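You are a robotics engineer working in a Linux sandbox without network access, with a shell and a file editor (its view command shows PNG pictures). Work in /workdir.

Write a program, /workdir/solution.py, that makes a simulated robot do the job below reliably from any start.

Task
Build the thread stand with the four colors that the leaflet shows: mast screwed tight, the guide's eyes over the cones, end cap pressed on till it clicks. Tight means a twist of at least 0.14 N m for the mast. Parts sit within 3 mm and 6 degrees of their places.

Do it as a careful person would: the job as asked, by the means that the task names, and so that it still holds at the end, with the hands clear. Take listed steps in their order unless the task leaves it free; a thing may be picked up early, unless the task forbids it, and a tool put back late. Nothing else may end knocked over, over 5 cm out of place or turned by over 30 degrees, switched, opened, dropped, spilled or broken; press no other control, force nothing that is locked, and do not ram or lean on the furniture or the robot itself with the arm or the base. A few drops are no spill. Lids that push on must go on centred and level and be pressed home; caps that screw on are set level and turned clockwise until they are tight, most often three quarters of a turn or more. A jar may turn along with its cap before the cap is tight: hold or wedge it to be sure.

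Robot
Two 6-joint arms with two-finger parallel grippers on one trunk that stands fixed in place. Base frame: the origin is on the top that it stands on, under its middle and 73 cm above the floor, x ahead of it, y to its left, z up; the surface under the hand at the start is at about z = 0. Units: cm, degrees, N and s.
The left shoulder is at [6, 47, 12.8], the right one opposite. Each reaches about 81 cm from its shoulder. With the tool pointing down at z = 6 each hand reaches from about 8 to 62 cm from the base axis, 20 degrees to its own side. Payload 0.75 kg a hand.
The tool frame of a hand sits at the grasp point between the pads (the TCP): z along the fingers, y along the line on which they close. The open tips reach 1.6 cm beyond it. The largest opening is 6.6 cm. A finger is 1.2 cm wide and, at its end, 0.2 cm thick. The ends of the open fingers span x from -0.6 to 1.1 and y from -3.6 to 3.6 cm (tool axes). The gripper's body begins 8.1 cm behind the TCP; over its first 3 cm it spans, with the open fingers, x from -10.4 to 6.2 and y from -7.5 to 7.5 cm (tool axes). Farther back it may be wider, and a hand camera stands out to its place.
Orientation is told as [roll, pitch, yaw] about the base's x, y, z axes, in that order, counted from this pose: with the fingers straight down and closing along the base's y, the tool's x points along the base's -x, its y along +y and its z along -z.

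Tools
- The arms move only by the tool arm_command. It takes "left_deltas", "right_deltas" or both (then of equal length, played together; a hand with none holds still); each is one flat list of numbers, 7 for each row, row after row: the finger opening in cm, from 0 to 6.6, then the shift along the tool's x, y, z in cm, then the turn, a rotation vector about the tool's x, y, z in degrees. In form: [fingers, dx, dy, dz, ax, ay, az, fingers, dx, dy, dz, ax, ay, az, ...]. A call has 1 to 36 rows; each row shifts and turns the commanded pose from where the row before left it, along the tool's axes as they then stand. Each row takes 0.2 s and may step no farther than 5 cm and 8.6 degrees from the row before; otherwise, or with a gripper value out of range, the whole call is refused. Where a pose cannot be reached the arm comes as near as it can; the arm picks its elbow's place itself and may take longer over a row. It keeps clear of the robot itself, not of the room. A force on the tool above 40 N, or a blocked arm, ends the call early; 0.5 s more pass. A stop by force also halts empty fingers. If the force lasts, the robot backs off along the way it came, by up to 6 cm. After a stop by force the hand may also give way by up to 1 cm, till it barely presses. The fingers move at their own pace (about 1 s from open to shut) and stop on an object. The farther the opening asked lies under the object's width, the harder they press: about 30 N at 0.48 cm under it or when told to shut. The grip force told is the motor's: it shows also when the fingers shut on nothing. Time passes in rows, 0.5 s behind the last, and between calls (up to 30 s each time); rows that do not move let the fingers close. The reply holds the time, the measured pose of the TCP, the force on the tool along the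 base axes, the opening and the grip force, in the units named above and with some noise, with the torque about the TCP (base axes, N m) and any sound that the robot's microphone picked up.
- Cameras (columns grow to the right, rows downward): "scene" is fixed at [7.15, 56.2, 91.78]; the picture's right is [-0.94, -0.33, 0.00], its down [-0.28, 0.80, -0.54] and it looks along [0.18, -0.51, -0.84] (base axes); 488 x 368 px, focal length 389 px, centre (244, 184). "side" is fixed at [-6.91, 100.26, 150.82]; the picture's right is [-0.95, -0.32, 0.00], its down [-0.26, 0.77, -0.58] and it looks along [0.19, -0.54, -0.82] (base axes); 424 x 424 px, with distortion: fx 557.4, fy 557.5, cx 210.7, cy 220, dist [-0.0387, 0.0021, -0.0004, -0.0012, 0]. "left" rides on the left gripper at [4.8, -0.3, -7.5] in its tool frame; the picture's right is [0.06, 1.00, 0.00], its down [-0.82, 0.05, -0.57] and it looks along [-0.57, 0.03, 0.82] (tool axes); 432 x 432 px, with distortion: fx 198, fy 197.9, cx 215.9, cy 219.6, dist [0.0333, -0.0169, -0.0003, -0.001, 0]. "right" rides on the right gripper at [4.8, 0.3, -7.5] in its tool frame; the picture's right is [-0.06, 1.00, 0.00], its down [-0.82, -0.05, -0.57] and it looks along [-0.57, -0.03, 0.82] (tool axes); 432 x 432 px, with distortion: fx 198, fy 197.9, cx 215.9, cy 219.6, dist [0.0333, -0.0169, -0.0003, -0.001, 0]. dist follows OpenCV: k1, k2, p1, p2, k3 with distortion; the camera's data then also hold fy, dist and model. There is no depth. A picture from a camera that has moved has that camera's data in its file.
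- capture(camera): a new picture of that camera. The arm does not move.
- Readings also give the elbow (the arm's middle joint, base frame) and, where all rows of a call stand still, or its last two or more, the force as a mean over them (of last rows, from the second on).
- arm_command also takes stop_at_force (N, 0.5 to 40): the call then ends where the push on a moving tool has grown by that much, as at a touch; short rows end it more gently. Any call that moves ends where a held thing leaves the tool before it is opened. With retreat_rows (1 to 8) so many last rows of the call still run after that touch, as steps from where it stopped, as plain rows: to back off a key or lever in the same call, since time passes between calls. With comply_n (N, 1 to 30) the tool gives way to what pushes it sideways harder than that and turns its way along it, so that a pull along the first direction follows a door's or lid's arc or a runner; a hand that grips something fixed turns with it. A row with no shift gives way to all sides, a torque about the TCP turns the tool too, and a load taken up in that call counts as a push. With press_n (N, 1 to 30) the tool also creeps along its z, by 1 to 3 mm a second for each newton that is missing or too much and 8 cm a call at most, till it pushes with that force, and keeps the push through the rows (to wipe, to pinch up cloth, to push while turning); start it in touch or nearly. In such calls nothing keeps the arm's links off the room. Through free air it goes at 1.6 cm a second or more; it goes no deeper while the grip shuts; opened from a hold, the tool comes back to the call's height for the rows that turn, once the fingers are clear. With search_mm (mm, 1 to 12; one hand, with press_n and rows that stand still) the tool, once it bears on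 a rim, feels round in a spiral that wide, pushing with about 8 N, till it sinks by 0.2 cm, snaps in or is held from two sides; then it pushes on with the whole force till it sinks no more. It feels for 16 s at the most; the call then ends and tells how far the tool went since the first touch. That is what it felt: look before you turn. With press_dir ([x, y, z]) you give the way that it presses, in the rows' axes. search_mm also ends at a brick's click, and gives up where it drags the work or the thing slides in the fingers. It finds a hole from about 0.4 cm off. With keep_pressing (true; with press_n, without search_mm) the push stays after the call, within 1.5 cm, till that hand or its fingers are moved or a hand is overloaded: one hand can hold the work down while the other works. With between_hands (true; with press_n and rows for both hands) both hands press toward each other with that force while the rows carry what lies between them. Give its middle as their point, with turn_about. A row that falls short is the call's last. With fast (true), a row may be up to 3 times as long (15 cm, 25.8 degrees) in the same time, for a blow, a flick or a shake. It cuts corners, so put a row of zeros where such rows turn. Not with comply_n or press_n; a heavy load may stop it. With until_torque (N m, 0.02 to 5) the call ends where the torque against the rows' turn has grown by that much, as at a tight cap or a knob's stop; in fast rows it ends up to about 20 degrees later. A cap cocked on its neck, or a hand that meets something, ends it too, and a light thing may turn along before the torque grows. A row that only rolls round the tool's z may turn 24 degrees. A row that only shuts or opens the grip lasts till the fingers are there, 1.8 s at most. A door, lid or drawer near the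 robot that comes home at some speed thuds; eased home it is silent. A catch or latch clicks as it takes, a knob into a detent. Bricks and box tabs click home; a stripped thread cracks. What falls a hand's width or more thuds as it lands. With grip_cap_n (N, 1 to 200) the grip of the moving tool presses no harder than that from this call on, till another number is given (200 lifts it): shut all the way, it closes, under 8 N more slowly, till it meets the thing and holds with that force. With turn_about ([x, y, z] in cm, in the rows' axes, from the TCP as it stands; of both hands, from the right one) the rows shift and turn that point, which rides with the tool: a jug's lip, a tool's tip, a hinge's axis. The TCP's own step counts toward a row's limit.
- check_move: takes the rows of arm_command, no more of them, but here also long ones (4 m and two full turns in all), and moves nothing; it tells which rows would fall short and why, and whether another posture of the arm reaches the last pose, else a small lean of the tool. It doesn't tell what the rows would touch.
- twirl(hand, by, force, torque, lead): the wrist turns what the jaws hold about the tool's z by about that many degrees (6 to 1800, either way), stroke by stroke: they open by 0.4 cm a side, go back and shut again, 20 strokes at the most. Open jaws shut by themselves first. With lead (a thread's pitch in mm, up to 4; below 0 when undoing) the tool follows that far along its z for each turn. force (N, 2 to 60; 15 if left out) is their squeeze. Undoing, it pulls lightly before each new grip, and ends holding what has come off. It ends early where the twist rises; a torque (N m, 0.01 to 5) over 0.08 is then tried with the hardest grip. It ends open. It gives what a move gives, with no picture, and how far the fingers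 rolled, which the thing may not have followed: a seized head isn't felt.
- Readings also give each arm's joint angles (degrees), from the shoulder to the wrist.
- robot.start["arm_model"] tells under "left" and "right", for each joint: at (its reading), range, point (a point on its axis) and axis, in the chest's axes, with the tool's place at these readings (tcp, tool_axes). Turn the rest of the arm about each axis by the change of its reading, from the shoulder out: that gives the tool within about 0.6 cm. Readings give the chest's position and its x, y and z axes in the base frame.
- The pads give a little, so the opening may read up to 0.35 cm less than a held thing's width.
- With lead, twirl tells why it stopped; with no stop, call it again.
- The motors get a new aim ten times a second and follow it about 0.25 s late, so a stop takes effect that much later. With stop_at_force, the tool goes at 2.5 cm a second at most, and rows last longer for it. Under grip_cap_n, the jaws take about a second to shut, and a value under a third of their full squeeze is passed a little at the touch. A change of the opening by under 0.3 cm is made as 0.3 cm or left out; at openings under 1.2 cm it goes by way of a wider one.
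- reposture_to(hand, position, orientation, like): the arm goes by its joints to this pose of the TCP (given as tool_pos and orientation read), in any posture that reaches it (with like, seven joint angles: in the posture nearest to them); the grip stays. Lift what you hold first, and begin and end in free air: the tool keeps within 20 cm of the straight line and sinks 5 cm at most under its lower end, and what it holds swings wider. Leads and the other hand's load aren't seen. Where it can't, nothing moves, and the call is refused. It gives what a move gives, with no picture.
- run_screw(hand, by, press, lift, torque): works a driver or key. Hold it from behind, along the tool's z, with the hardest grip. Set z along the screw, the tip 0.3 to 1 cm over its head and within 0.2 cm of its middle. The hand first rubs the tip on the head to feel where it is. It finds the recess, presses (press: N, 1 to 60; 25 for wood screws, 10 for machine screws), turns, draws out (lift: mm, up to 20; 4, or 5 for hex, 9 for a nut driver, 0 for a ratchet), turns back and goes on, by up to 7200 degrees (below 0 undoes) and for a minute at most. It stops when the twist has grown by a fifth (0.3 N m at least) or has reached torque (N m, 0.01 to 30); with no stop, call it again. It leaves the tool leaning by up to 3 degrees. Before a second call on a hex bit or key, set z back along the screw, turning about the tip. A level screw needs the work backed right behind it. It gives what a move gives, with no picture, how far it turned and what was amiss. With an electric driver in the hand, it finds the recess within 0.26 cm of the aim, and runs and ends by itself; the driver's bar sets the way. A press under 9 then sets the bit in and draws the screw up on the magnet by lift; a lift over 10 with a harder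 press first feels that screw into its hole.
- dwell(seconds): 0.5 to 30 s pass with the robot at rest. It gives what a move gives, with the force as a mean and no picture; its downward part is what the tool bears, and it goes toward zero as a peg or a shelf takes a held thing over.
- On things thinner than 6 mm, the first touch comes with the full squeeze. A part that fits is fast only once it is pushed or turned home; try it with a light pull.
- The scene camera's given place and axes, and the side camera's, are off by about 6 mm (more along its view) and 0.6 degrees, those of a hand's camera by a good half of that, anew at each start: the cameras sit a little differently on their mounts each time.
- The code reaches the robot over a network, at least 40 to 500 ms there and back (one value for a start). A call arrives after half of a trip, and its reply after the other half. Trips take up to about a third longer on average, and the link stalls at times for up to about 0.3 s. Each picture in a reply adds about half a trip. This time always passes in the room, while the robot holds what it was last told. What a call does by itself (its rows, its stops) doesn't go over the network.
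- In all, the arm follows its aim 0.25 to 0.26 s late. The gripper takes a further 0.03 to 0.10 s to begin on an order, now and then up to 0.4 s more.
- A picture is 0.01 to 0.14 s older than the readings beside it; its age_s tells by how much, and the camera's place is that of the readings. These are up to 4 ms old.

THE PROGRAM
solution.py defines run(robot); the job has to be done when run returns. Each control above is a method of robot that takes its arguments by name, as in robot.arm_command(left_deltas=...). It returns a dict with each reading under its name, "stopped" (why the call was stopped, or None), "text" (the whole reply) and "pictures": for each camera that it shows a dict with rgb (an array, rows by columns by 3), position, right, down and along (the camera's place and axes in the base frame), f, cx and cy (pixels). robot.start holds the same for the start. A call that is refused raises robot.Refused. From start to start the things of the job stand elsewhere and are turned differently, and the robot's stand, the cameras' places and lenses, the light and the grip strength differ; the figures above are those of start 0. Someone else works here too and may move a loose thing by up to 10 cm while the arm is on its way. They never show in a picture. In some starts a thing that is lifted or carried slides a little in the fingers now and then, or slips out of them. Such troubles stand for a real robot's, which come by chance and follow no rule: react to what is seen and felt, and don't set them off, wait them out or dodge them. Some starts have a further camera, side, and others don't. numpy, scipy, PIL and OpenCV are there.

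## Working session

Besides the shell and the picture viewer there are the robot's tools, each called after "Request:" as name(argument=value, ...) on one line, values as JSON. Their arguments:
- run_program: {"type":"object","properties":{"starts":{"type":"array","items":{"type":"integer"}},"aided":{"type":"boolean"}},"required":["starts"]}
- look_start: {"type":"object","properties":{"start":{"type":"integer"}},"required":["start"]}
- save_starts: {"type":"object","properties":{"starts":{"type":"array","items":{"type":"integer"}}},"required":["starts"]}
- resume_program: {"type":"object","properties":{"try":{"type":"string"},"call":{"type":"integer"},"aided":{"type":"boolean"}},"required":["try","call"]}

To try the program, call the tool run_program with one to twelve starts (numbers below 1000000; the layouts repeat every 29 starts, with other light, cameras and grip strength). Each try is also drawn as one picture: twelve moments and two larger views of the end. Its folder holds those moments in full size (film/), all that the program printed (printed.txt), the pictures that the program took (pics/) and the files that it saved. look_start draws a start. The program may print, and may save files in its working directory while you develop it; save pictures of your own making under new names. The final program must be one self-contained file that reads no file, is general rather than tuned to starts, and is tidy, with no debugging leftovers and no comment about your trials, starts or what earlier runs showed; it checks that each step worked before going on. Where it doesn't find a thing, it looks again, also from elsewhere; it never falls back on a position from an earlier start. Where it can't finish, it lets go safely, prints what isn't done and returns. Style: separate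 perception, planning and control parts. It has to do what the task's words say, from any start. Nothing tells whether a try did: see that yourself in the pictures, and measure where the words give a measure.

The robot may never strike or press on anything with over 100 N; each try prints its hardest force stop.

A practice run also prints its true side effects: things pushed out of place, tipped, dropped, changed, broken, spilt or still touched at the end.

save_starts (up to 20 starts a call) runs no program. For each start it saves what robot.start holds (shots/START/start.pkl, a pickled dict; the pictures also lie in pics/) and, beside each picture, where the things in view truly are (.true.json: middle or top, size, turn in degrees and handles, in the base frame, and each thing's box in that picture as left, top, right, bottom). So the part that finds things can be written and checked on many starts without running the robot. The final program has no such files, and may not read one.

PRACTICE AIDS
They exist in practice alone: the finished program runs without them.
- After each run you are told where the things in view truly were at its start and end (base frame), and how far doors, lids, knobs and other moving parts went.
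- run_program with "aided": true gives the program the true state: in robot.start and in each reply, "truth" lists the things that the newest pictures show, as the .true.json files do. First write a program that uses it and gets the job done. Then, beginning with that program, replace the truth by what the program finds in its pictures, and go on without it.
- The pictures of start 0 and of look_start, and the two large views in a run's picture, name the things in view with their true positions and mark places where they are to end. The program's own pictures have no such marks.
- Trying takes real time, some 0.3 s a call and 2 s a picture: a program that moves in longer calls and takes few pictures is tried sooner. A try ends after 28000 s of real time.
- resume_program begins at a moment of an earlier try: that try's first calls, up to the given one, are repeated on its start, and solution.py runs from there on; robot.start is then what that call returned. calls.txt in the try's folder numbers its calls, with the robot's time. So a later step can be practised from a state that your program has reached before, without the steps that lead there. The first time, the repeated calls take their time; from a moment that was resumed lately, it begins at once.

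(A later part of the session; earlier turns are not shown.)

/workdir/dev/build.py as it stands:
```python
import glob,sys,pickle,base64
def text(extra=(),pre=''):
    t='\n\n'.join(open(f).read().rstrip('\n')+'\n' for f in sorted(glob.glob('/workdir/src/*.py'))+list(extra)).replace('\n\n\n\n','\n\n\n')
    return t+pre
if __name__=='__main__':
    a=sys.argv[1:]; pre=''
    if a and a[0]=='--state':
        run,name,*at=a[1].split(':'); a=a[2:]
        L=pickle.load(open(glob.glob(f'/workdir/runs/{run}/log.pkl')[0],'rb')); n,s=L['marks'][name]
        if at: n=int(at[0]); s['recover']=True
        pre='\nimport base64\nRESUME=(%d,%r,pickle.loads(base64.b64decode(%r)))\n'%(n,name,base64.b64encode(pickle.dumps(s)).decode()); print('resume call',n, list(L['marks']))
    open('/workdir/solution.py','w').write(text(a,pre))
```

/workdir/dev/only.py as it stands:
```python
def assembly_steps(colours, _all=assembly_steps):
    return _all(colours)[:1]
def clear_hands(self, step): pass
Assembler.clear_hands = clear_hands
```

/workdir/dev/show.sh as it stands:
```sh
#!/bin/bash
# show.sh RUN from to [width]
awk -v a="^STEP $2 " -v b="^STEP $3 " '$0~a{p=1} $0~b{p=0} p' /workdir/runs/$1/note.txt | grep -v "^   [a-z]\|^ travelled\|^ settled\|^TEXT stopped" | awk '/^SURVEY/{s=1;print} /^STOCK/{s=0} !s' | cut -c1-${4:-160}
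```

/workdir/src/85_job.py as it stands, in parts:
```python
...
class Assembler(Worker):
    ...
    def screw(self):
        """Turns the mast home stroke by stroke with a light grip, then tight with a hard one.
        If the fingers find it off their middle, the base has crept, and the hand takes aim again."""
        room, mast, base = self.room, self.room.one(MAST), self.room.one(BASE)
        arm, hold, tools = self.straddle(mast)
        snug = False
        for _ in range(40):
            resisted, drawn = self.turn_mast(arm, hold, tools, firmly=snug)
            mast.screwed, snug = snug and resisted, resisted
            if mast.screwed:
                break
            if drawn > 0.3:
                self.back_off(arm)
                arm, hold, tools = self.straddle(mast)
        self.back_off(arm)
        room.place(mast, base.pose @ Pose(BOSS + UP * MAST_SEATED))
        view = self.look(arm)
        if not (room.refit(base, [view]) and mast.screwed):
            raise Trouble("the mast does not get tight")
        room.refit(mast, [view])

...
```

```bash
cd /workdir && dev/show.sh 048_start145 8 9 190 | sed -n '/^SCREW/,$p' | head -120
```

```text
SCREW
  #357 492.6s  l n35 [24.9, 35.7, 33.31] [-3.9, -1.4, -17.8] F[3.4, -2.5, 2.9] T[-0.02, -0.11, 0.01] g4.00/0 
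  #358 496.4s  r n15 [14.43, 2.88, 28.01] [-3.0, -7.5, 73.6] F[-0.3, 2.1, 4.1] T[-0.14, -0.05, -0.04] g4.60/0 
 refit base v103 1 p[20.29  3.94  0.56] t6.0/-172 y109.9 moved [-0.04  0.07 -0.01] 0.98/120 
 refit mast v103 1 p[16.45  2.53  3.58] t5.7/-173 y-158.8 moved [-0.11 -0.08  0.1 ] 0.81/129 
  #360 498.4s  r n5 [14.25, 3.17, 22.16] [-4.9, -3.6, 82.4] F[1.4, 13.9, 5.1] T[-0.16, 0.12, 0.0] g4.60/0 
  #361 503.6s  r n23 [14.47, 2.91, 22.44] [3.4, 5.2, -118.0] F[-0.1, -1.6, -3.2] T[-0.01, 0.0, 0.0] g4.60/0 
  #362 504.5s  r n1 [14.34, 2.98, 22.58] [2.9, 5.3, -117.6] F[-0.4, -4.9, -3.8] T[0.07, -0.07, 0.01] g4.60/0 
  #363 505.4s  r n1 [14.45, 3.19, 22.03] [3.2, 5.2, -117.6] F[-0.4, -3.2, -1.3] T[0.06, 0.07, 0.01] g4.60/0 
  #364 506.2s  r n1 [14.27, 3.15, 22.47] [2.7, 5.5, -117.5] F[0.9, 8.2, -0.1] T[0.13, -0.07, 0.02] g4.60/0 
  #365 507.1s  r n1 [14.38, 2.92, 22.52] [3.2, 5.2, -117.9] F[0.7, 10.0, 2.2] T[0.17, 0.04, 0.04] g4.60/0 
  #366 509.2s {'grip_cap_n': 12} r n2 [14.29, 2.83, 22.45] [3.4, 4.9, -117.7] F[1.4, 11.8, 4.3] T[-0.22, 0.05, -0.02] g2.52/12 
  #367 522.3s {'until_torque': 0.06} r n36 [14.18, 2.68, 22.72] [4.4, -3.8, -23.1] F[-0.3, 3.2, 4.6] T[-0.16, 0.09, 0.1] g2.52/13 
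  #368 524.4s {'until_torque': 0.06} r n7 [14.19, 2.64, 22.76] [5.6, 0.4, -67.6] F[-0.8, -2.4, 0.2] T[-0.31, 0.14, 0.04] g2.52/12 
  #369 525.5s  r n2 [14.16, 2.63, 22.75] [5.6, 0.4, -67.7] F[-0.7, -5.5, -6.0] T[0.19, -0.05, 0.0] g2.52/13 
  #370 526.7s {'grip_cap_n': 200} r n2 [14.01, 2.64, 22.77] [5.6, 0.4, -67.5] F[-0.5, -4.0, -2.1] T[0.1, 0.04, 0.01] g4.62/0 
  #371 534.6s  r n36 [14.77, 3.09, 21.72] [-0.5, 5.7, -162.4] F[-1.3, -7.1, -2.7] T[0.11, 0.01, 0.02] g4.62/0 
  #372 536.6s  r n7 [14.78, 3.07, 21.46] [3.8, 4.2, -117.7] F[-0.3, -1.6, -0.9] T[-0.14, 0.01, 0.0] g4.62/0 
  #373 537.7s  r n2 [14.31, 3.12, 22.9] [2.1, 5.5, -117.4] F[-0.7, 1.4, -3.1] T[0.16, -0.07, 0.01] g4.62/0 
  #374 538.6s  r n1 [14.4, 3.04, 22.59] [2.5, 4.9, -117.6] F[-0.1, 0.9, 2.5] T[0.12, 0.04, 0.02] g4.62/0 
  #375 539.5s  r n1 [14.46, 2.98, 22.25] [2.8, 4.5, -117.5] F[-0.4, 2.9, 4.0] T[-0.15, 0.09, 0.01] g4.62/0 
  #376 541.5s {'grip_cap_n': 12} r n2 [14.11, 3.05, 22.14] [2.9, 4.4, -117.3] F[-1.5, -4.0, 0.3] T[-0.01, 0.03, 0.01] g2.52/12 
  #377 553.4s {'until_torque': 0.06} r n36 [13.85, 2.95, 21.93] [3.2, -3.1, -22.8] F[-2.3, -7.3, 1.4] T[-0.29, -0.03, -0.01] g2.52/13 
  #378 555.5s {'until_torque': 0.06} r n7 [13.87, 3.04, 21.91] [4.6, 0.2, -67.3] F[-0.6, -3.3, 3.6] T[-0.27, -0.02, 0.02] g2.52/13 
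  #379 556.5s  r n2 [13.83, 3.04, 21.89] [4.6, 0.3, -67.3] F[1.2, 10.8, 7.8] T[-0.23, -0.1, -0.01] g2.52/12 
  #380 557.8s {'grip_cap_n': 200} r n2 [13.82, 3.0, 21.91] [4.5, 0.2, -67.3] F[-1.2, -8.4, -4.4] T[0.18, 0.02, 0.02] g4.62/0 
  #381 565.7s  r n36 [14.52, 2.93, 22.28] [-1.2, 6.2, -163.2] F[0.4, 4.3, -0.4] T[-0.06, -0.03, -0.03] g4.62/0 
  #382 567.7s  r n7 [14.55, 3.07, 22.37] [3.5, 5.7, -117.9] F[1.2, 10.0, 3.4] T[-0.11, 0.05, -0.01] g4.62/0 
  #383 568.6s  r n1 [14.38, 2.98, 22.38] [3.1, 5.3, -118.0] F[1.1, 10.9, 2.0] T[0.17, -0.05, 0.02] g4.62/0 
  #384 570.8s {'grip_cap_n': 12} r n2 [13.88, 3.05, 22.38] [2.6, 5.1, -117.6] F[0.4, 7.7, 0.0] T[0.09, 0.15, 0.05] g2.52/12 
  #385 584.0s {'until_torque': 0.06} r n36 [13.82, 3.05, 22.62] [4.9, -2.6, -23.5] F[1.2, 3.0, 0.3] T[-0.33, 0.1, -0.01] g2.52/12 
  #386 586.0s {'until_torque': 0.06} r n7 [13.81, 3.09, 22.59] [5.3, 1.7, -67.6] F[0.8, 4.9, -2.2] T[-0.16, -0.09, 0.0] g2.52/13 
  #387 587.1s  r n2 [13.76, 3.09, 22.57] [5.2, 1.8, -67.7] F[0.4, 2.6, 0.2] T[0.06, -0.14, 0.01] g2.52/12 
  #388 588.4s {'grip_cap_n': 200} r n2 [13.74, 3.1, 22.83] [5.2, 1.9, -67.7] F[-0.7, -9.2, -5.3] T[0.23, 0.07, 0.09] g4.62/0 
  #389 596.2s  r n36 [14.48, 3.17, 21.58] [-0.8, 5.8, -162.6] F[-0.4, 0.9, 2.0] T[-0.18, 0.08, 0.01] g4.62/0 
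  #390 598.3s  r n7 [14.49, 3.19, 21.57] [3.5, 4.7, -118.1] F[-0.4, 1.3, 1.6] T[-0.08, -0.01, -0.02] g4.62/0 
  #391 599.2s  r n1 [14.27, 2.99, 22.65] [2.9, 5.5, -117.7] F[0.7, 1.5, -3.0] T[0.09, -0.12, 0.01] g4.62/0 
  #392 600.0s  r n1 [14.41, 3.01, 22.5] [3.1, 5.5, -117.8] F[-0.1, -2.0, 0.6] T[0.0, 0.06, 0.02] g4.62/0 
  #393 602.1s {'grip_cap_n': 12} r n2 [13.96, 3.16, 22.41] [3.0, 5.5, -117.4] F[-1.1, 2.8, 5.2] T[-0.21, 0.04, 0.01] g2.52/12 
  #394 614.4s {'until_torque': 0.06} r n36 [13.82, 3.08, 22.32] [4.5, -3.6, -23.2] F[-1.0, -1.8, 7.0] T[-0.37, 0.02, 0.02] g2.52/12 
  #395 616.5s {'until_torque': 0.06} r n7 [13.8, 3.13, 22.28] [5.6, 0.7, -67.3] F[-2.0, -4.3, 3.7] T[-0.29, 0.01, 0.0] g2.52/13 
  #396 617.6s  r n2 [13.77, 3.1, 22.27] [5.5, 0.6, -67.3] F[-1.1, -9.2, -7.7] T[0.18, 0.03, 0.04] g2.52/12 
  #397 618.8s {'grip_cap_n': 200} r n2 [13.73, 3.12, 22.3] [5.5, 0.7, -67.3] F[-0.2, -0.3, -1.1] T[-0.2, -0.03, -0.03] g4.62/0 
  #398 626.7s  r n36 [14.55, 3.08, 22.36] [-1.5, 6.4, -162.7] F[0.8, 3.0, -1.2] T[0.17, 0.01, 0.03] g4.62/0 
  #399 628.8s  r n7 [14.48, 3.06, 22.5] [3.3, 5.7, -118.1] F[1.7, 9.5, 3.1] T[-0.12, 0.08, -0.01] g4.62/0 
  #400 630.9s {'grip_cap_n': 12} r n2 [13.81, 3.1, 22.58] [3.1, 5.7, -116.7] F[-1.1, 2.1, -0.5] T[0.21, -0.01, 0.03] g2.52/12 
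  #401 634.6s {'until_torque': 0.06} r n36 [13.86, 3.07, 22.56] [-2.3, 6.0, -167.0] F[-0.2, 4.2, 2.9] T[-0.11, 0.04, -0.14] g2.55/13 stopped in row 9 (right hand): the torque grew by the amo
  #402 635.7s  r n2 [13.84, 3.03, 22.61] [-2.1, 6.0, -166.4] F[0.2, -0.6, -10.6] T[-0.16, -0.13, -0.07] g2.52/13 
  #403 637.2s {'grip_cap_n': 200} r n2 [13.82, 3.06, 22.7] [-2.2, 6.0, -166.1] F[-0.6, -1.1, -2.7] T[0.03, -0.07, -0.04] g4.62/0 
  #404 639.6s  r n9 [14.31, 3.22, 23.06] [2.6, 6.4, -117.6] F[-0.6, -5.1, -1.1] T[-0.01, -0.02, -0.02] g4.62/0 
  #405 640.5s  r n1 [14.47, 2.94, 22.37] [3.6, 4.9, -118.0] F[0.6, 1.7, 2.8] T[0.11, 0.04, 0.04] g4.62/0 
  #406 641.4s  r n1 [14.43, 3.02, 22.2] [3.5, 4.9, -117.7] F[-0.8, -0.5, 1.3] T[-0.16, -0.02, -0.03] g4.62/0 
  #407 642.9s {'grip_cap_n': 200} r n2 [13.9, 3.21, 21.98] [3.1, 4.9, -117.4] F[-2.2, -8.6, -0.5] T[0.28, 0.1, 0.02] g2.50/21 
  #408 644.1s  r n3 [13.93, 3.25, 21.97] [2.6, 5.1, -121.1] F[1.2, 6.8, 11.6] T[-0.32, -0.14, 0.18] g2.48/21 
  #409 645.4s  r n3 [13.98, 3.27, 21.93] [2.4, 5.5, -126.2] F[-0.2, -0.1, 2.7] T[0.08, -0.14, 0.19] g2.50/21 
  #410 646.6s  r n3 [13.94, 3.28, 21.91] [1.9, 5.7, -131.0] F[1.0, 5.4, 7.7] T[-0.17, -0.1, 0.22] g2.48/21 
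  #411 647.9s  r n3 [13.96, 3.28, 21.91] [1.2, 5.8, -137.0] F[-1.5, -8.7, -4.7] T[0.12, -0.02, 0.09] g2.45/21 
  #412 649.2s  r n3 [14.02, 3.28, 21.91] [0.7, 5.9, -141.8] F[0.1, -7.4, -4.0] T[0.09, 0.0, 0.14] g2.40/21 
  #413 650.5s  r n3 [14.12, 3.27, 21.95] [0.1, 5.9, -147.2] F[1.0, -1.7, -1.9] T[-0.04, 0.02, 0.11] g2.33/21 
  #414 651.8s  r n3 [14.21, 3.27, 21.94] [-0.3, 6.1, -151.7] F[0.9, -5.4, -3.2] T[0.03, -0.02, 0.19] g2.27/21 
  #415 653.0s  r n3 [14.37, 3.23, 21.94] [-0.8, 5.9, -157.3] F[0.8, -9.2, -7.0] T[0.16, -0.13, 0.09] g2.20/21 
  #416 654.3s  r n3 [14.49, 3.18, 21.93] [-1.3, 5.9, -162.7] F[3.8, 11.6, 11.2] T[-0.19, 0.04, 0.09] g2.10/21 
  #417 655.5s  r n3 [14.64, 3.14, 21.96] [-1.6, 5.9, -167.5] F[1.2, -5.7, -1.7] T[0.14, 0.0, 0.19] g2.05/21 
  #418 656.8s  r n3 [14.72, 3.01, 21.95] [-2.1, 5.6, -173.2] F[3.5, 9.1, 10.9] T[-0.28, 0.01, 0.05] g1.95/21 
  #419 658.0s  r n3 [14.91, 2.97, 21.95] [-2.1, 5.4, -177.8] F[2.7, -3.0, 2.2] T[-0.2, 0.07, 0.12] g1.88/20 
  #420 659.3s  r n3 [15.13, 2.87, 21.99] [-2.9, 5.2, 176.3] F[4.9, 10.5, 1.6] T[-0.17, -0.01, 0.02] g1.73/21 
  #421 660.9s  r n3 [15.97, 2.72, 22.3] [-3.8, 5.1, 170.5] F[1.2, 0.3, 1.8] T[-0.13, -0.01, -0.02] g0.00/16 stopped in row 3 (right hand): the held thing left the tool; the commanded pose is
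TROUBLE stopped in row 3 (right hand): the held thing left the tool; the commanded pose is now the measured one ['outer', 'screw', 'outer', 'tighten', 'send']
  #422 661.7s {'grip_cap_n': 200} l n1 [24.73, 35.89, 33.34] [-4.0, -1.4, -17.4] F[-0.3, 0.1, -0.2] T[-0.01, -0.02, -0.02] g4.00/0 r n1 [15.97, 2.72, 22.3] [-3.8, 5.1, 170.5] F[1.1, -0.4, 1.
  #423 662.8s  r n2 [15.92, 2.77, 22.4] [-3.9, 5.0, 170.6] F[0.3, -1.2, -4.2] T[0.02, -0.06, -0.01] g0.00/17 
  #424 664.3s  r n2 [15.89, 2.81, 22.44] [-4.1, 4.9, 170.6] F[0.9, 4.2, -0.3] T[-0.17, -0.04, -0.03] g2.00/0 
  #425 666.1s  r n6 [15.13, 2.68, 29.33] [-8.8, 5.0, 170.5] F[-1.9, -11.6, -7.6] T[0.17, 0.06, 0.05] g2.00/0 
SURVEY 0
STOCK 15 board [33.96  1.98 -0.34] 
SEATED mast p[-0.08  0.01  0.08] t0.3/-73 y91.2
SCREW
  #453 709.8s  l n10 [24.53, 35.87, 33.24] [-3.7, -1.6, -17.5] F[3.5, -2.0, 2.7] T[-0.16, -0.16, -0.02] g6.60/0 
  #454 714.6s  r n19 [13.01, 2.55, 28.44] [-3.9, -7.9, 77.6] F[-0.9, -10.3, -6.0] T[0.04, 0.06, 0.03] g4.60/0 
 refit base v120 1 p[19.2   3.82  0.52] t6.0/-168 y114.1 moved [-0.07  0.03 -0.01] 0.95/115 
 refit mast v120 1 p[15.48  2.14  3.75] t5.6/-169 y-154.6 moved [0.01 0.   0.21] 0.63/98 0.63/99 
  #456 716.6s  r n5 [13.35, 2.57, 22.12] [-4.0, -4.5, 76.3] F[1.9, 14.6, 5.1] T[-0.19, -0.08, -0.05] g4.60/0 
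  #457 721.9s  r n23 [13.64, 2.35, 22.59] [2.8, 5.8, -123.6] F[-0.1, -4.7, -3.6] T[0.18, -0.09, -0.04] g4.60/0 
  #458 722.8s  r n1 [13.5, 2.67, 22.25] [2.2, 5.9, -123.4] F[0.3, 0.8, 3.3] T[-0.16, -0.05, -0.03] g4.60/0 
  #459 724.7s {'grip_cap_n': 12} r n2 [13.54, 2.74, 21.87] [2.3, 5.5, -123.7] F[-0.2, -4.7, -0.3] T[0.22, 0.05, 0.01] g2.50/12 
  #460 725.7s {'until_torque': 0.06} r n36 [13.54, 2.74, 21.86] [2.1, 5.6, -125.1] F[1.2, 5.7, 4.0] T[-0.16, 0.08, -0.11] g2.52/12 stopped in row 2 (right hand): the torque grew by the amoun
  #461 726.8s  r n2 [13.53, 2.72, 21.87] [2.1, 5.4, -124.5] F[0.3, -1.9, -7.7] T[-0.09, -0.06, -0.09] g2.50/12 
  #462 728.2s {'grip_cap_n': 200} r n2 [13.58, 2.79, 21.9] [2.1, 5.7, -124.2] F[1.0, 7.2, 0.9] T[-0.14, 0.1, 0.01] g4.60/0 
  #463 729.1s  r n1 [13.52, 2.47, 22.83] [1.9, 6.3, -123.5] F[0.1, 4.9, -1.9] T[0.19, 0.09, 0.05] g4.60/0 
  #464 729.9s  r n1 [13.49, 2.5, 22.64] [1.8, 6.0, -123.5] F[0.9, 1.4, 3.4] T[-0.22, -0.02, 0.03] g4.60/0 
  #465 730.8s  r n1 [13.49, 2.56, 22.07] [2.1, 5.5, -123.4] F[-1.6, -6.1, -2.4] T[0.2, 0.01, 0.02] g4.60/0 
  #466 731.6s  r n1 [13.48, 2.69, 22.43] [1.9, 6.1, -123.4] F[-0.5, 1.5, -3.0] T[0.15, -0.09, -0.03] g4.60/0 
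  #467 732.5s  r n1 [13.59, 2.48, 22.55] [2.4, 5.8, -123.5] F[1.6, 12.8, 3.3] T[0.18, 0.0, 0.03] g4.60/0 
  #468 734.0s {'grip_cap_n': 200} r n2 [13.33, 2.5, 22.47] [2.2, 5.6, -123.2] F[1.1, 10.8, 0.8] T[0.08, 0.02, -0.02] g2.50/20 
  #469 735.2s  r n3 [13.26, 2.48, 22.45] [1.8, 5.8, -127.0] F[2.0, 9.5, 0.3] T[0.15, 0.01, 0.23] g2.50/21 
  #470 736.5s  r n3 [13.22, 2.5, 22.44] [1.2, 6.0, -132.0] F[-1.3, -3.9, 0.1] T[-0.15, -0.09, 0.12] g2.50/20 
  #471 737.8s  r n3 [13.15, 2.52, 22.43] [0.8, 5.9, -136.6] F[-1.5, -8.3, -0.1] T[0.03, -0.06, 0.25] g2.50/21 
  #472 739.0s  r n3 [13.11, 2.55, 22.42] [0.3, 6.0, -141.1] F[-2.1, -10.2, -0.2] T[0.18, -0.08, 0.32] g2.50/21 
TIGHTEN True right [ 0.18 -0.08  0.32] lean 5.73
  #473 740.1s  r n2 [13.07, 2.58, 22.42] [0.3, 6.0, -141.1] F[-0.2, 1.7, 1.5] T[-0.13, 0.08, 0.02] g2.50/21 
  #474 741.4s {'grip_cap_n': 200} r n2 [13.05, 2.58, 22.42] [0.3, 6.1, -141.1] F[0.7, 0.0, 1.0] T[-0.1, 0.05, -0.01] g4.60/0 
  #475 743.2s  r n6 [12.43, 2.45, 28.28] [0.3, 5.8, -140.6] F[-1.4, -12.8, -7.7] T[0.22, 0.05, 0.03] g4.60/0 
 refit base v121 1 p[19.23  3.67  0.47] t6.0/-168 y114.2 moved [ 0.03 -0.15 -0.04] 0.90/112 
 refit mast v121 1 p[15.68  2.29  2.81] t5.3/178 y106.5 moved [ 0.13  0.22 -0.06] 0.25/44 0.87/161 
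```

```bash
cd /workdir && python3 dev/build.py --state 048_start145:screw dev/rec.py dev/only.py && python3 -m py_compile solution.py && (cd dev && timeout 500 python3 dry.py 0 3 12 28)
```

```text
resume call 356 ['step0', 'insert0', 'step1', 'insert1', 'step2', 'insert2', 'step3', 'insert3', 'step4', 'insert4', 'step5', 'insert5', 'step6', 'insert6', 'step7', 'insert7', 'step8', 'insert8', 'screw', 'step9', 'insert9', 'step10', 'insert10', 'press', 'align']
0 20s/394s |L10|L0|L0|L10|cR0|cR0|cR10|cR0>(13,-10)L10|M L0 !4 t159 screw L0/320|G L10|C  i3L0 domel10/e61 barl0
3 18s/416s |L0|L0|L0|L20|cR20|cR0|cR52>(13,-31)R0|cR0|M L22 t50 screw R0/320|G R0>(37,-20)R29h (c7 e36) tilt17|C  i3L29 domer10/e45 barr0
12 14s/355s |L0|L0|L0|L20|cR29|cR10|cR0|cR0|M L14 t70 screw L11/150|G L10h>(43,26)L29 (c7 e42)|C  i3L20 domel20/e43 barr0
28 18s/396s |L0|L0|L0|L20|cR0>(13,5)L0|cR10|cR0|cR0|M L14 t70 screw L21/170|G L10h>(31,25)L29 (c7 e43) tilt19|C  i3L20 domel20/e43 barr0
```

Request:
resume_program(try="048_start145", call=356)

```text
start 145: the program ran to its end; ended at 721 s after 105 calls; force stops 0; side effects: none; picture: runs/049_start145/film.png
truly, at the start (base frame, cm): cone stand base middle [20.6, 3.9, 4.6], turned 110.0 degrees; cone holder middle [42.8, 38.9, 3.0], turned 33.0 degrees; cone holder middle [26.0, 32.8, 3.0], turned -90.0 degrees; cone holder middle [34.8, 24.0, 3.0], turned -90.0 degrees; cone holder middle [34.8, 32.8, 3.0], turned -90.0 degrees; blue thread cone middle [35.3, -37.1, 6.1], turned -91.0 degrees; white thread cone middle [26.0, -19.5, 6.1], turned -90.0 degrees; black thread cone middle [26.0, -37.5, 6.1], turned -90.0 degrees; beige thread cone middle [35.0, -19.5, 6.1], turned -90.0 degrees; thread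 guide middle [43.2, 2.0, 1.6], turned -90.0 degrees; mast middle [27.0, 41.8, 13.8], turned -90.0 degrees; end cap middle [33.7, 43.9, 1.9], turned 61.0 degrees; red thread cone middle [26.0, -28.5, 6.1], turned -90.0 degrees; green work board middle [34.5, 2.0, 0.5], turned -90.0 degrees; leaflet middle [60.9, 11.4, 13.3], turned -86.0 degrees; peg block middle [27.0, 41.8, 2.5], turned -90.0 degrees
truly, at the end (base frame, cm): cone stand base middle [19.8, 3.7, 4.4], turned 114.0 degrees; cone holder middle [23.5, 1.3, 4.5], turned -25.0 degrees; cone holder middle [17.4, 14.9, 3.9], turned 172.0 degrees; cone holder middle [26.6, -5.5, 4.8], turned -145.0 degrees; cone holder middle [20.5, 8.1, 4.2], turned -123.0 degrees; blue thread cone middle [26.4, -5.5, 8.3], turned -43.0 degrees; white thread cone middle [23.2, 1.5, 8.0], turned -55.0 degrees; black thread cone middle [20.2, 8.2, 7.8], turned -45.0 degrees; beige thread cone middle [17.0, 14.8, 7.5], turned -39.0 degrees; thread guide middle [43.2, 2.0, 1.6], turned -90.0 degrees; mast middle [15.5, 2.2, 14.2], turned -153.0 degrees; end cap middle [33.7, 43.9, 1.9], turned 61.0 degrees; peg block middle [27.0, 41.8, 2.5], turned -90.0 degrees; green work board middle [34.5, 2.0, 0.5], turned -90.0 degrees; red thread cone middle [26.0, -28.5, 6.1], turned -90.0 degrees
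The leaflet shows: blue, white, black, beige
mast: stopped in row 11 (right hand): the held thing left the tool; the commanded pose is now the measured one
The thread stand is built.
```

```bash
cd /workdir && grep -v "^   [a-z]\|^ travelled\|^ settled\|^TEXT stopped" runs/049_start145/note.txt | awk '/^SURVEY/{s=1;print} /^STOCK/{s=0} !s' | cut -c1-190
```

```text
  #357 485.7s {'seconds': 0.5} 
STEP 8 mast MB 91
SEATED mast p[-0.04 -0.12 -0.03] t0.3/-75 y91.4
SCREW
STRADDLE
  #358 494.2s  l n35 [24.8, 35.78, 33.35] [-4.1, -1.4, -17.8] F[3.8, -2.4, 4.3] T[0.14, 0.13, 0.03] g4.00/0 
  #359 498.0s  r n15 [14.42, 2.87, 27.9] [-3.1, -7.4, 73.6] F[0.5, 0.9, 4.0] T[-0.15, 0.07, 0.03] g4.60/0 
 refit base v0 1 p[20.29  3.94  0.56] t6.0/-172 y109.9 moved [-0.05  0.07 -0.01] 0.98/120 
 refit mast v0 1 p[16.46  2.54  3.57] t5.7/-173 y-158.6 moved [-0.1  -0.08  0.09] 0.81/132 
  #361 500.1s  r n5 [14.31, 3.27, 22.41] [-4.9, -3.8, 82.6] F[1.6, 10.8, 2.5] T[0.08, 0.05, 0.03] g4.60/0 
  #362 505.4s  r n23 [14.47, 2.97, 22.53] [3.1, 5.5, -118.2] F[2.6, 11.1, 4.0] T[-0.17, 0.01, -0.02] g4.60/0 
  #363 506.3s  r n1 [14.44, 3.13, 22.12] [3.0, 5.3, -117.9] F[0.2, 1.5, 3.2] T[-0.2, -0.02, -0.02] g4.60/0 
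  #364 507.1s  r n1 [14.24, 3.05, 22.47] [2.6, 5.1, -117.9] F[0.0, -1.0, -4.1] T[0.15, -0.04, 0.03] g4.60/0 
  #365 508.0s  r n1 [14.36, 2.99, 22.43] [3.0, 5.1, -117.9] F[1.9, 13.2, 4.6] T[-0.19, 0.04, 0.07] g4.60/0 
  #366 510.1s {'grip_cap_n': 12} r n2 [14.43, 3.07, 22.18] [3.1, 5.4, -117.9] F[1.2, 15.0, 5.8] T[-0.18, 0.1, 0.01] g2.52/12 
  #367 518.5s {'until_torque': 0.06} r n36 [14.46, 3.11, 22.28] [5.6, -3.4, -23.8] F[-0.1, -3.5, -2.2] T[0.15, -0.01, 0.05] g2.52/12 
  #368 520.5s {'until_torque': 0.06} r n7 [14.47, 3.11, 22.29] [6.4, 1.5, -68.1] F[0.3, 1.9, -0.6] T[-0.15, -0.02, 0.0] g2.52/13 
  #369 521.6s  r n2 [14.46, 3.12, 22.28] [6.4, 1.5, -68.1] F[-0.5, -3.2, -0.5] T[0.25, -0.08, 0.05] g2.52/13 
  #370 523.0s {'grip_cap_n': 200} r n2 [14.46, 3.12, 22.28] [6.4, 1.5, -68.1] F[-0.1, -1.2, -0.5] T[0.09, 0.02, 0.03] g4.62/0 
STROKE {'firmly': False} False 0.02
  #371 531.0s  r n36 [14.52, 3.4, 22.17] [-1.5, 6.5, -162.5] F[-0.6, -2.1, -1.1] T[0.12, -0.05, 0.0] g4.62/0 
  #372 533.1s  r n7 [14.46, 3.43, 21.77] [3.5, 5.5, -117.8] F[2.5, 8.4, 3.1] T[-0.13, 0.01, -0.02] g4.62/0 
  #373 534.0s  r n1 [14.23, 2.98, 22.49] [3.3, 4.9, -117.7] F[0.0, 1.3, -2.1] T[0.17, -0.1, 0.01] g4.62/0 
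  #374 534.8s  r n1 [14.46, 3.05, 22.53] [3.5, 5.3, -117.9] F[0.7, 3.3, 3.0] T[-0.14, 0.09, 0.02] g4.62/0 
  #375 536.7s {'grip_cap_n': 12} r n2 [14.42, 3.07, 22.44] [3.4, 5.3, -117.8] F[0.5, 3.0, 5.6] T[-0.21, -0.02, -0.05] g2.52/13 
  #376 550.2s {'until_torque': 0.06} r n36 [14.44, 3.1, 22.32] [5.0, -3.8, -23.5] F[0.1, -3.2, -1.2] T[-0.09, -0.02, 0.1] g2.52/12 
  #377 552.2s {'until_torque': 0.06} r n7 [14.45, 3.22, 22.27] [6.3, 1.1, -67.9] F[0.2, -1.3, -2.2] T[0.03, -0.2, 0.03] g2.52/13 
  #378 553.3s  r n2 [14.45, 3.22, 22.27] [6.3, 1.1, -68.0] F[0.2, -0.1, -3.3] T[0.18, 0.07, 0.08] g2.52/12 
  #379 554.6s {'grip_cap_n': 200} r n2 [14.45, 3.21, 22.28] [6.3, 1.1, -68.0] F[-0.6, 2.1, -0.8] T[0.17, 0.02, 0.03] g4.62/0 
STROKE {'firmly': False} False 0.03
  #380 562.5s  r n36 [14.5, 2.89, 22.57] [-1.4, 6.4, -162.2] F[0.4, -2.5, -3.1] T[0.17, -0.13, 0.03] g4.62/0 
  #381 564.5s  r n7 [14.5, 2.93, 22.8] [3.4, 5.9, -117.8] F[0.5, 7.5, 2.7] T[-0.13, 0.07, 0.01] g4.62/0 
  #382 565.4s  r n1 [14.34, 3.03, 21.8] [3.1, 4.8, -117.5] F[-0.7, -4.4, -0.5] T[0.14, -0.09, 0.05] g4.62/0 
  #383 566.3s  r n1 [14.37, 3.25, 22.46] [2.9, 5.8, -117.4] F[0.7, 1.2, -3.7] T[0.1, 0.06, -0.07] g4.62/0 
  #384 567.1s  r n1 [14.37, 2.9, 22.34] [3.2, 5.2, -117.6] F[1.8, 14.7, 4.2] T[-0.07, 0.03, -0.03] g4.62/0 
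  #385 568.0s  r n1 [14.42, 3.05, 22.31] [3.2, 5.6, -117.6] F[1.6, 15.5, 4.3] T[-0.15, 0.12, 0.0] g4.62/0 
  #386 570.2s {'grip_cap_n': 12} r n2 [14.3, 3.05, 22.35] [3.3, 5.7, -117.4] F[0.1, 10.9, -0.6] T[-0.05, 0.05, 0.0] g2.50/12 
  #387 585.3s {'until_torque': 0.06} r n36 [14.29, 2.87, 22.61] [5.2, -3.5, -23.2] F[0.8, 5.3, 1.2] T[-0.23, 0.06, 0.04] g2.52/12 
  #388 587.4s {'until_torque': 0.06} r n7 [14.37, 2.83, 22.64] [6.2, 1.0, -67.6] F[0.2, 0.1, -1.0] T[-0.26, -0.04, 0.02] g2.52/13 
  #389 588.4s  r n2 [14.25, 2.76, 22.62] [5.8, 0.9, -67.6] F[-2.7, -11.1, -11.9] T[0.2, -0.08, 0.0] g2.52/12 
  #390 589.7s {'grip_cap_n': 200} r n2 [14.21, 2.85, 22.64] [5.9, 1.0, -67.5] F[0.7, 2.9, 1.0] T[-0.19, 0.1, 0.0] g4.62/0 
STROKE {'firmly': False} False 0.07
  #391 597.7s  r n36 [14.85, 3.36, 22.15] [-1.6, 6.6, -163.2] F[0.2, -2.1, -1.6] T[0.17, -0.02, -0.02] g4.62/0 
  #392 599.8s  r n7 [14.81, 3.34, 22.16] [3.5, 5.7, -118.3] F[0.4, 4.8, 2.9] T[-0.11, 0.02, 0.0] g4.62/0 
  #393 600.6s  r n1 [14.29, 2.91, 22.57] [2.6, 4.6, -118.2] F[1.9, 3.8, -2.6] T[0.19, -0.07, -0.03] g4.62/0 
  #394 601.5s  r n1 [14.41, 3.04, 22.44] [2.6, 5.0, -118.2] F[0.8, 2.9, 3.9] T[-0.13, 0.11, 0.01] g4.62/0 
  #395 603.5s {'grip_cap_n': 12} r n2 [14.08, 3.07, 22.14] [3.1, 4.5, -117.8] F[-1.4, -1.9, 0.5] T[-0.08, 0.2, 0.04] g2.52/13 
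  #396 614.6s {'until_torque': 0.06} r n36 [13.88, 3.04, 22.03] [3.7, -3.6, -23.2] F[-0.9, -4.8, 1.9] T[-0.13, 0.03, 0.03] g2.52/12 
  #397 616.7s {'until_torque': 0.06} r n7 [13.97, 3.1, 22.0] [5.2, 0.2, -67.6] F[-0.8, -6.2, -1.2] T[0.08, 0.05, 0.07] g2.52/13 
  #398 617.7s  r n2 [13.96, 3.1, 22.01] [5.2, 0.2, -67.7] F[-0.1, -0.5, -1.5] T[0.22, -0.04, 0.03] g2.52/12 
  #399 619.0s {'grip_cap_n': 200} r n2 [13.96, 3.09, 22.01] [5.2, 0.2, -67.7] F[1.1, 6.6, 2.2] T[-0.02, 0.04, 0.04] g4.62/0 
STROKE {'firmly': False} False 0.29
  #400 627.0s  r n36 [14.52, 2.95, 22.43] [-1.2, 6.4, -162.8] F[-0.2, 4.5, -0.1] T[0.07, -0.05, -0.03] g4.62/0 
  #401 629.2s  r n7 [14.46, 2.91, 22.5] [3.5, 5.4, -117.9] F[-1.1, -1.5, -2.7] T[0.15, -0.1, -0.02] g4.62/0 
  #402 630.0s  r n1 [14.45, 3.13, 21.79] [3.5, 4.6, -117.9] F[-1.0, -10.7, -5.0] T[0.15, -0.12, 0.03] g4.62/0 
  #403 631.0s  r n1 [14.25, 3.22, 22.53] [2.9, 5.4, -117.7] F[1.3, 6.3, -1.3] T[0.04, -0.09, 0.0] g4.62/0 
  #404 632.1s  r n1 [14.39, 2.84, 22.02] [3.7, 4.7, -117.9] F[-1.1, -4.8, -2.8] T[0.13, 0.0, 0.0] g4.62/0 
  #405 633.0s  r n1 [14.32, 3.21, 22.81] [3.0, 6.3, -117.8] F[-0.4, 2.7, -2.1] T[-0.12, -0.05, -0.02] g4.62/0 
  #406 635.1s {'grip_cap_n': 12} r n2 [14.08, 3.32, 23.23] [2.6, 6.7, -117.7] F[0.7, 9.5, 0.2] T[-0.28, -0.12, -0.08] g2.50/11 
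  #407 638.8s {'until_torque': 0.06} r n36 [15.44, 2.85, 23.9] [-6.1, 4.8, 165.5] F[-0.4, -4.8, -1.1] T[0.13, -0.13, 0.02] g0.00/16 stopped in row 11 (right hand): the held thing left the to
TROUBLE stopped in row 11 (right hand): the held thing left the tool; the commanded pose is now the measured one ['screw', 'outer', 'turn_mast', 'follow', 'send']
  #408 639.9s {'grip_cap_n': 200} l n1 [24.73, 35.86, 33.38] [-4.0, -1.5, -17.4] F[0.1, -0.1, 0.2] T[0.0, 0.0, -0.02] g4.00/0 r n1 [15.53, 2.79, 23.92] [-5.9, 5.1, 165.4] F[-0.2, -1.4, -0.9]
  #409 640.9s  r n2 [15.52, 2.76, 24.18] [-6.1, 5.1, 165.5] F[-0.5, -4.0, -3.9] T[0.18, -0.03, 0.03] g0.00/16 
  #410 642.4s  r n2 [15.53, 2.76, 24.22] [-6.1, 5.1, 165.4] F[0.3, -0.6, -1.1] T[-0.05, 0.05, 0.01] g2.00/0 
  #411 644.3s  r n6 [14.83, 2.34, 30.87] [-10.6, 5.2, 165.1] F[-1.1, -8.1, -6.1] T[0.08, 0.05, 0.04] g2.00/0 
SURVEY 0
STOCK 15 board [33.96  1.96 -0.35] 
SEATED mast p[-0.08 -0.    0.07] t0.3/-68 y91.3
SCREW
STRADDLE
  #439 687.8s  l n10 [24.74, 35.74, 33.13] [-3.5, -1.4, -17.3] F[3.6, -2.3, 2.5] T[-0.13, -0.07, -0.04] g6.60/0 
  #440 692.6s  r n20 [13.38, 2.59, 28.08] [-4.3, -7.6, 77.1] F[1.2, 7.4, 5.3] T[-0.15, 0.08, 0.04] g4.60/0 
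 refit base v17 1 p[19.55  3.76  0.54] t6.0/-168 y113.4 moved [-0.06  0.06 -0.01] 0.95/116 
 refit mast v17 1 p[15.87  2.14  3.22] t5.4/-179 y-159.4 moved [ 0.05  0.02 -0.33] 0.63/97 0.82/130 
  #442 694.6s  r n5 [13.92, 2.78, 22.71] [-3.9, -5.0, 75.8] F[2.0, 12.6, 3.9] T[-0.2, -0.02, -0.04] g4.60/0 
  #443 699.9s  r n23 [13.91, 2.85, 21.8] [2.9, 5.2, -124.6] F[-0.8, -9.0, -4.4] T[0.19, -0.03, 0.02] g4.60/0 
  #444 700.8s  r n1 [13.79, 2.95, 22.69] [2.1, 6.4, -124.6] F[0.9, 1.8, -2.6] T[0.05, -0.07, -0.01] g4.60/0 
  #445 701.6s  r n1 [13.88, 2.83, 22.39] [2.7, 5.6, -124.7] F[-2.1, -6.2, -1.9] T[0.05, 0.05, 0.0] g4.60/0 
  #446 703.7s {'grip_cap_n': 12} r n2 [13.85, 2.85, 22.36] [2.7, 5.6, -124.6] F[-0.6, -6.4, 0.0] T[-0.03, 0.03, -0.01] g2.52/12 
  #447 704.8s {'until_torque': 0.06} r n36 [13.86, 2.88, 22.36] [2.5, 5.7, -126.6] F[0.3, 2.7, 2.1] T[-0.06, 0.1, -0.17] g2.55/13 stopped in row 3 (right hand): the torque grew by the amount
  #448 705.9s  r n2 [13.85, 2.88, 22.37] [2.5, 5.7, -126.3] F[0.9, 8.4, -2.0] T[-0.17, -0.09, -0.13] g2.52/12 
  #449 707.1s {'grip_cap_n': 200} r n2 [13.83, 2.88, 22.4] [2.4, 5.7, -125.4] F[1.1, 7.0, 0.8] T[-0.14, -0.08, -0.01] g4.62/0 
STROKE {'firmly': False} True 0.01
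  #450 708.0s  r n1 [13.81, 2.84, 23.04] [2.0, 6.6, -124.4] F[1.6, 12.7, 4.0] T[-0.12, -0.04, -0.02] g4.62/0 
  #451 708.9s  r n1 [13.93, 2.78, 22.47] [2.5, 5.9, -124.4] F[0.1, 1.0, 3.4] T[-0.13, 0.08, -0.02] g4.62/0 
  #452 710.4s {'grip_cap_n': 200} r n2 [13.8, 2.78, 22.29] [2.6, 5.8, -124.3] F[0.4, 1.4, 4.5] T[-0.16, 0.11, 0.03] g2.50/21 
  #453 711.7s  r n3 [13.81, 2.82, 22.26] [2.2, 6.1, -128.3] F[0.6, 6.4, 11.3] T[-0.26, 0.0, 0.14] g2.50/21 
  #454 713.0s  r n3 [13.8, 2.82, 22.26] [1.8, 6.2, -132.7] F[0.1, -3.3, 1.5] T[-0.1, -0.11, 0.2] g2.50/21 
  #455 714.3s  r n3 [13.79, 2.82, 22.26] [1.2, 6.3, -137.8] F[-0.7, -3.7, -0.1] T[-0.05, -0.06, 0.24] g2.50/22 
  #456 715.5s  r n3 [13.77, 2.82, 22.26] [0.6, 6.4, -142.4] F[-0.3, -7.5, -2.3] T[0.11, -0.12, 0.26] g2.50/21 
  #457 716.8s  r n3 [13.77, 2.86, 22.25] [0.2, 6.2, -147.6] F[-1.3, -11.3, -4.7] T[0.18, -0.09, 0.28] g2.50/21 
TIGHTEN True right [ 0.18 -0.09  0.28] lean 6.1
  #458 717.9s  r n2 [13.76, 2.86, 22.25] [0.3, 6.2, -147.5] F[-0.7, -7.1, -7.6] T[0.27, 0.02, 0.04] g2.50/21 
  #459 719.1s {'grip_cap_n': 200} r n2 [13.76, 2.84, 22.27] [0.3, 6.2, -147.5] F[-1.3, -7.7, -4.5] T[0.14, 0.03, 0.07] g4.60/0 
STROKE {'firmly': True} True 0.01
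  #460 721.0s  r n6 [13.2, 2.9, 28.28] [-2.4, 8.8, -147.6] F[-1.4, -13.1, -8.0] T[0.18, 0.02, 0.03] g4.60/0 
 refit base v18 1 p[19.58  3.57  0.49] t6.0/-168 y113.6 moved [ 0.03 -0.19 -0.05] 0.95/121 
 refit mast v18 1 p[15.98  2.31  2.79] t5.6/-180 y107.1 moved [ 0.1  0.3 -0.1] 0.30/52 0.77/133 
CALLS 461 MB 219 cpu 5.84
```

```bash
cd /workdir && sed -i 's/            if drawn > 0.3:/            if drawn > 0.22:/' src/85_job.py && grep -n "drawn >" src/85_job.py && python3 dev/build.py dev/rec.py && python3 -m py_compile solution.py
```

```text
195:            if drawn > 0.22:
```

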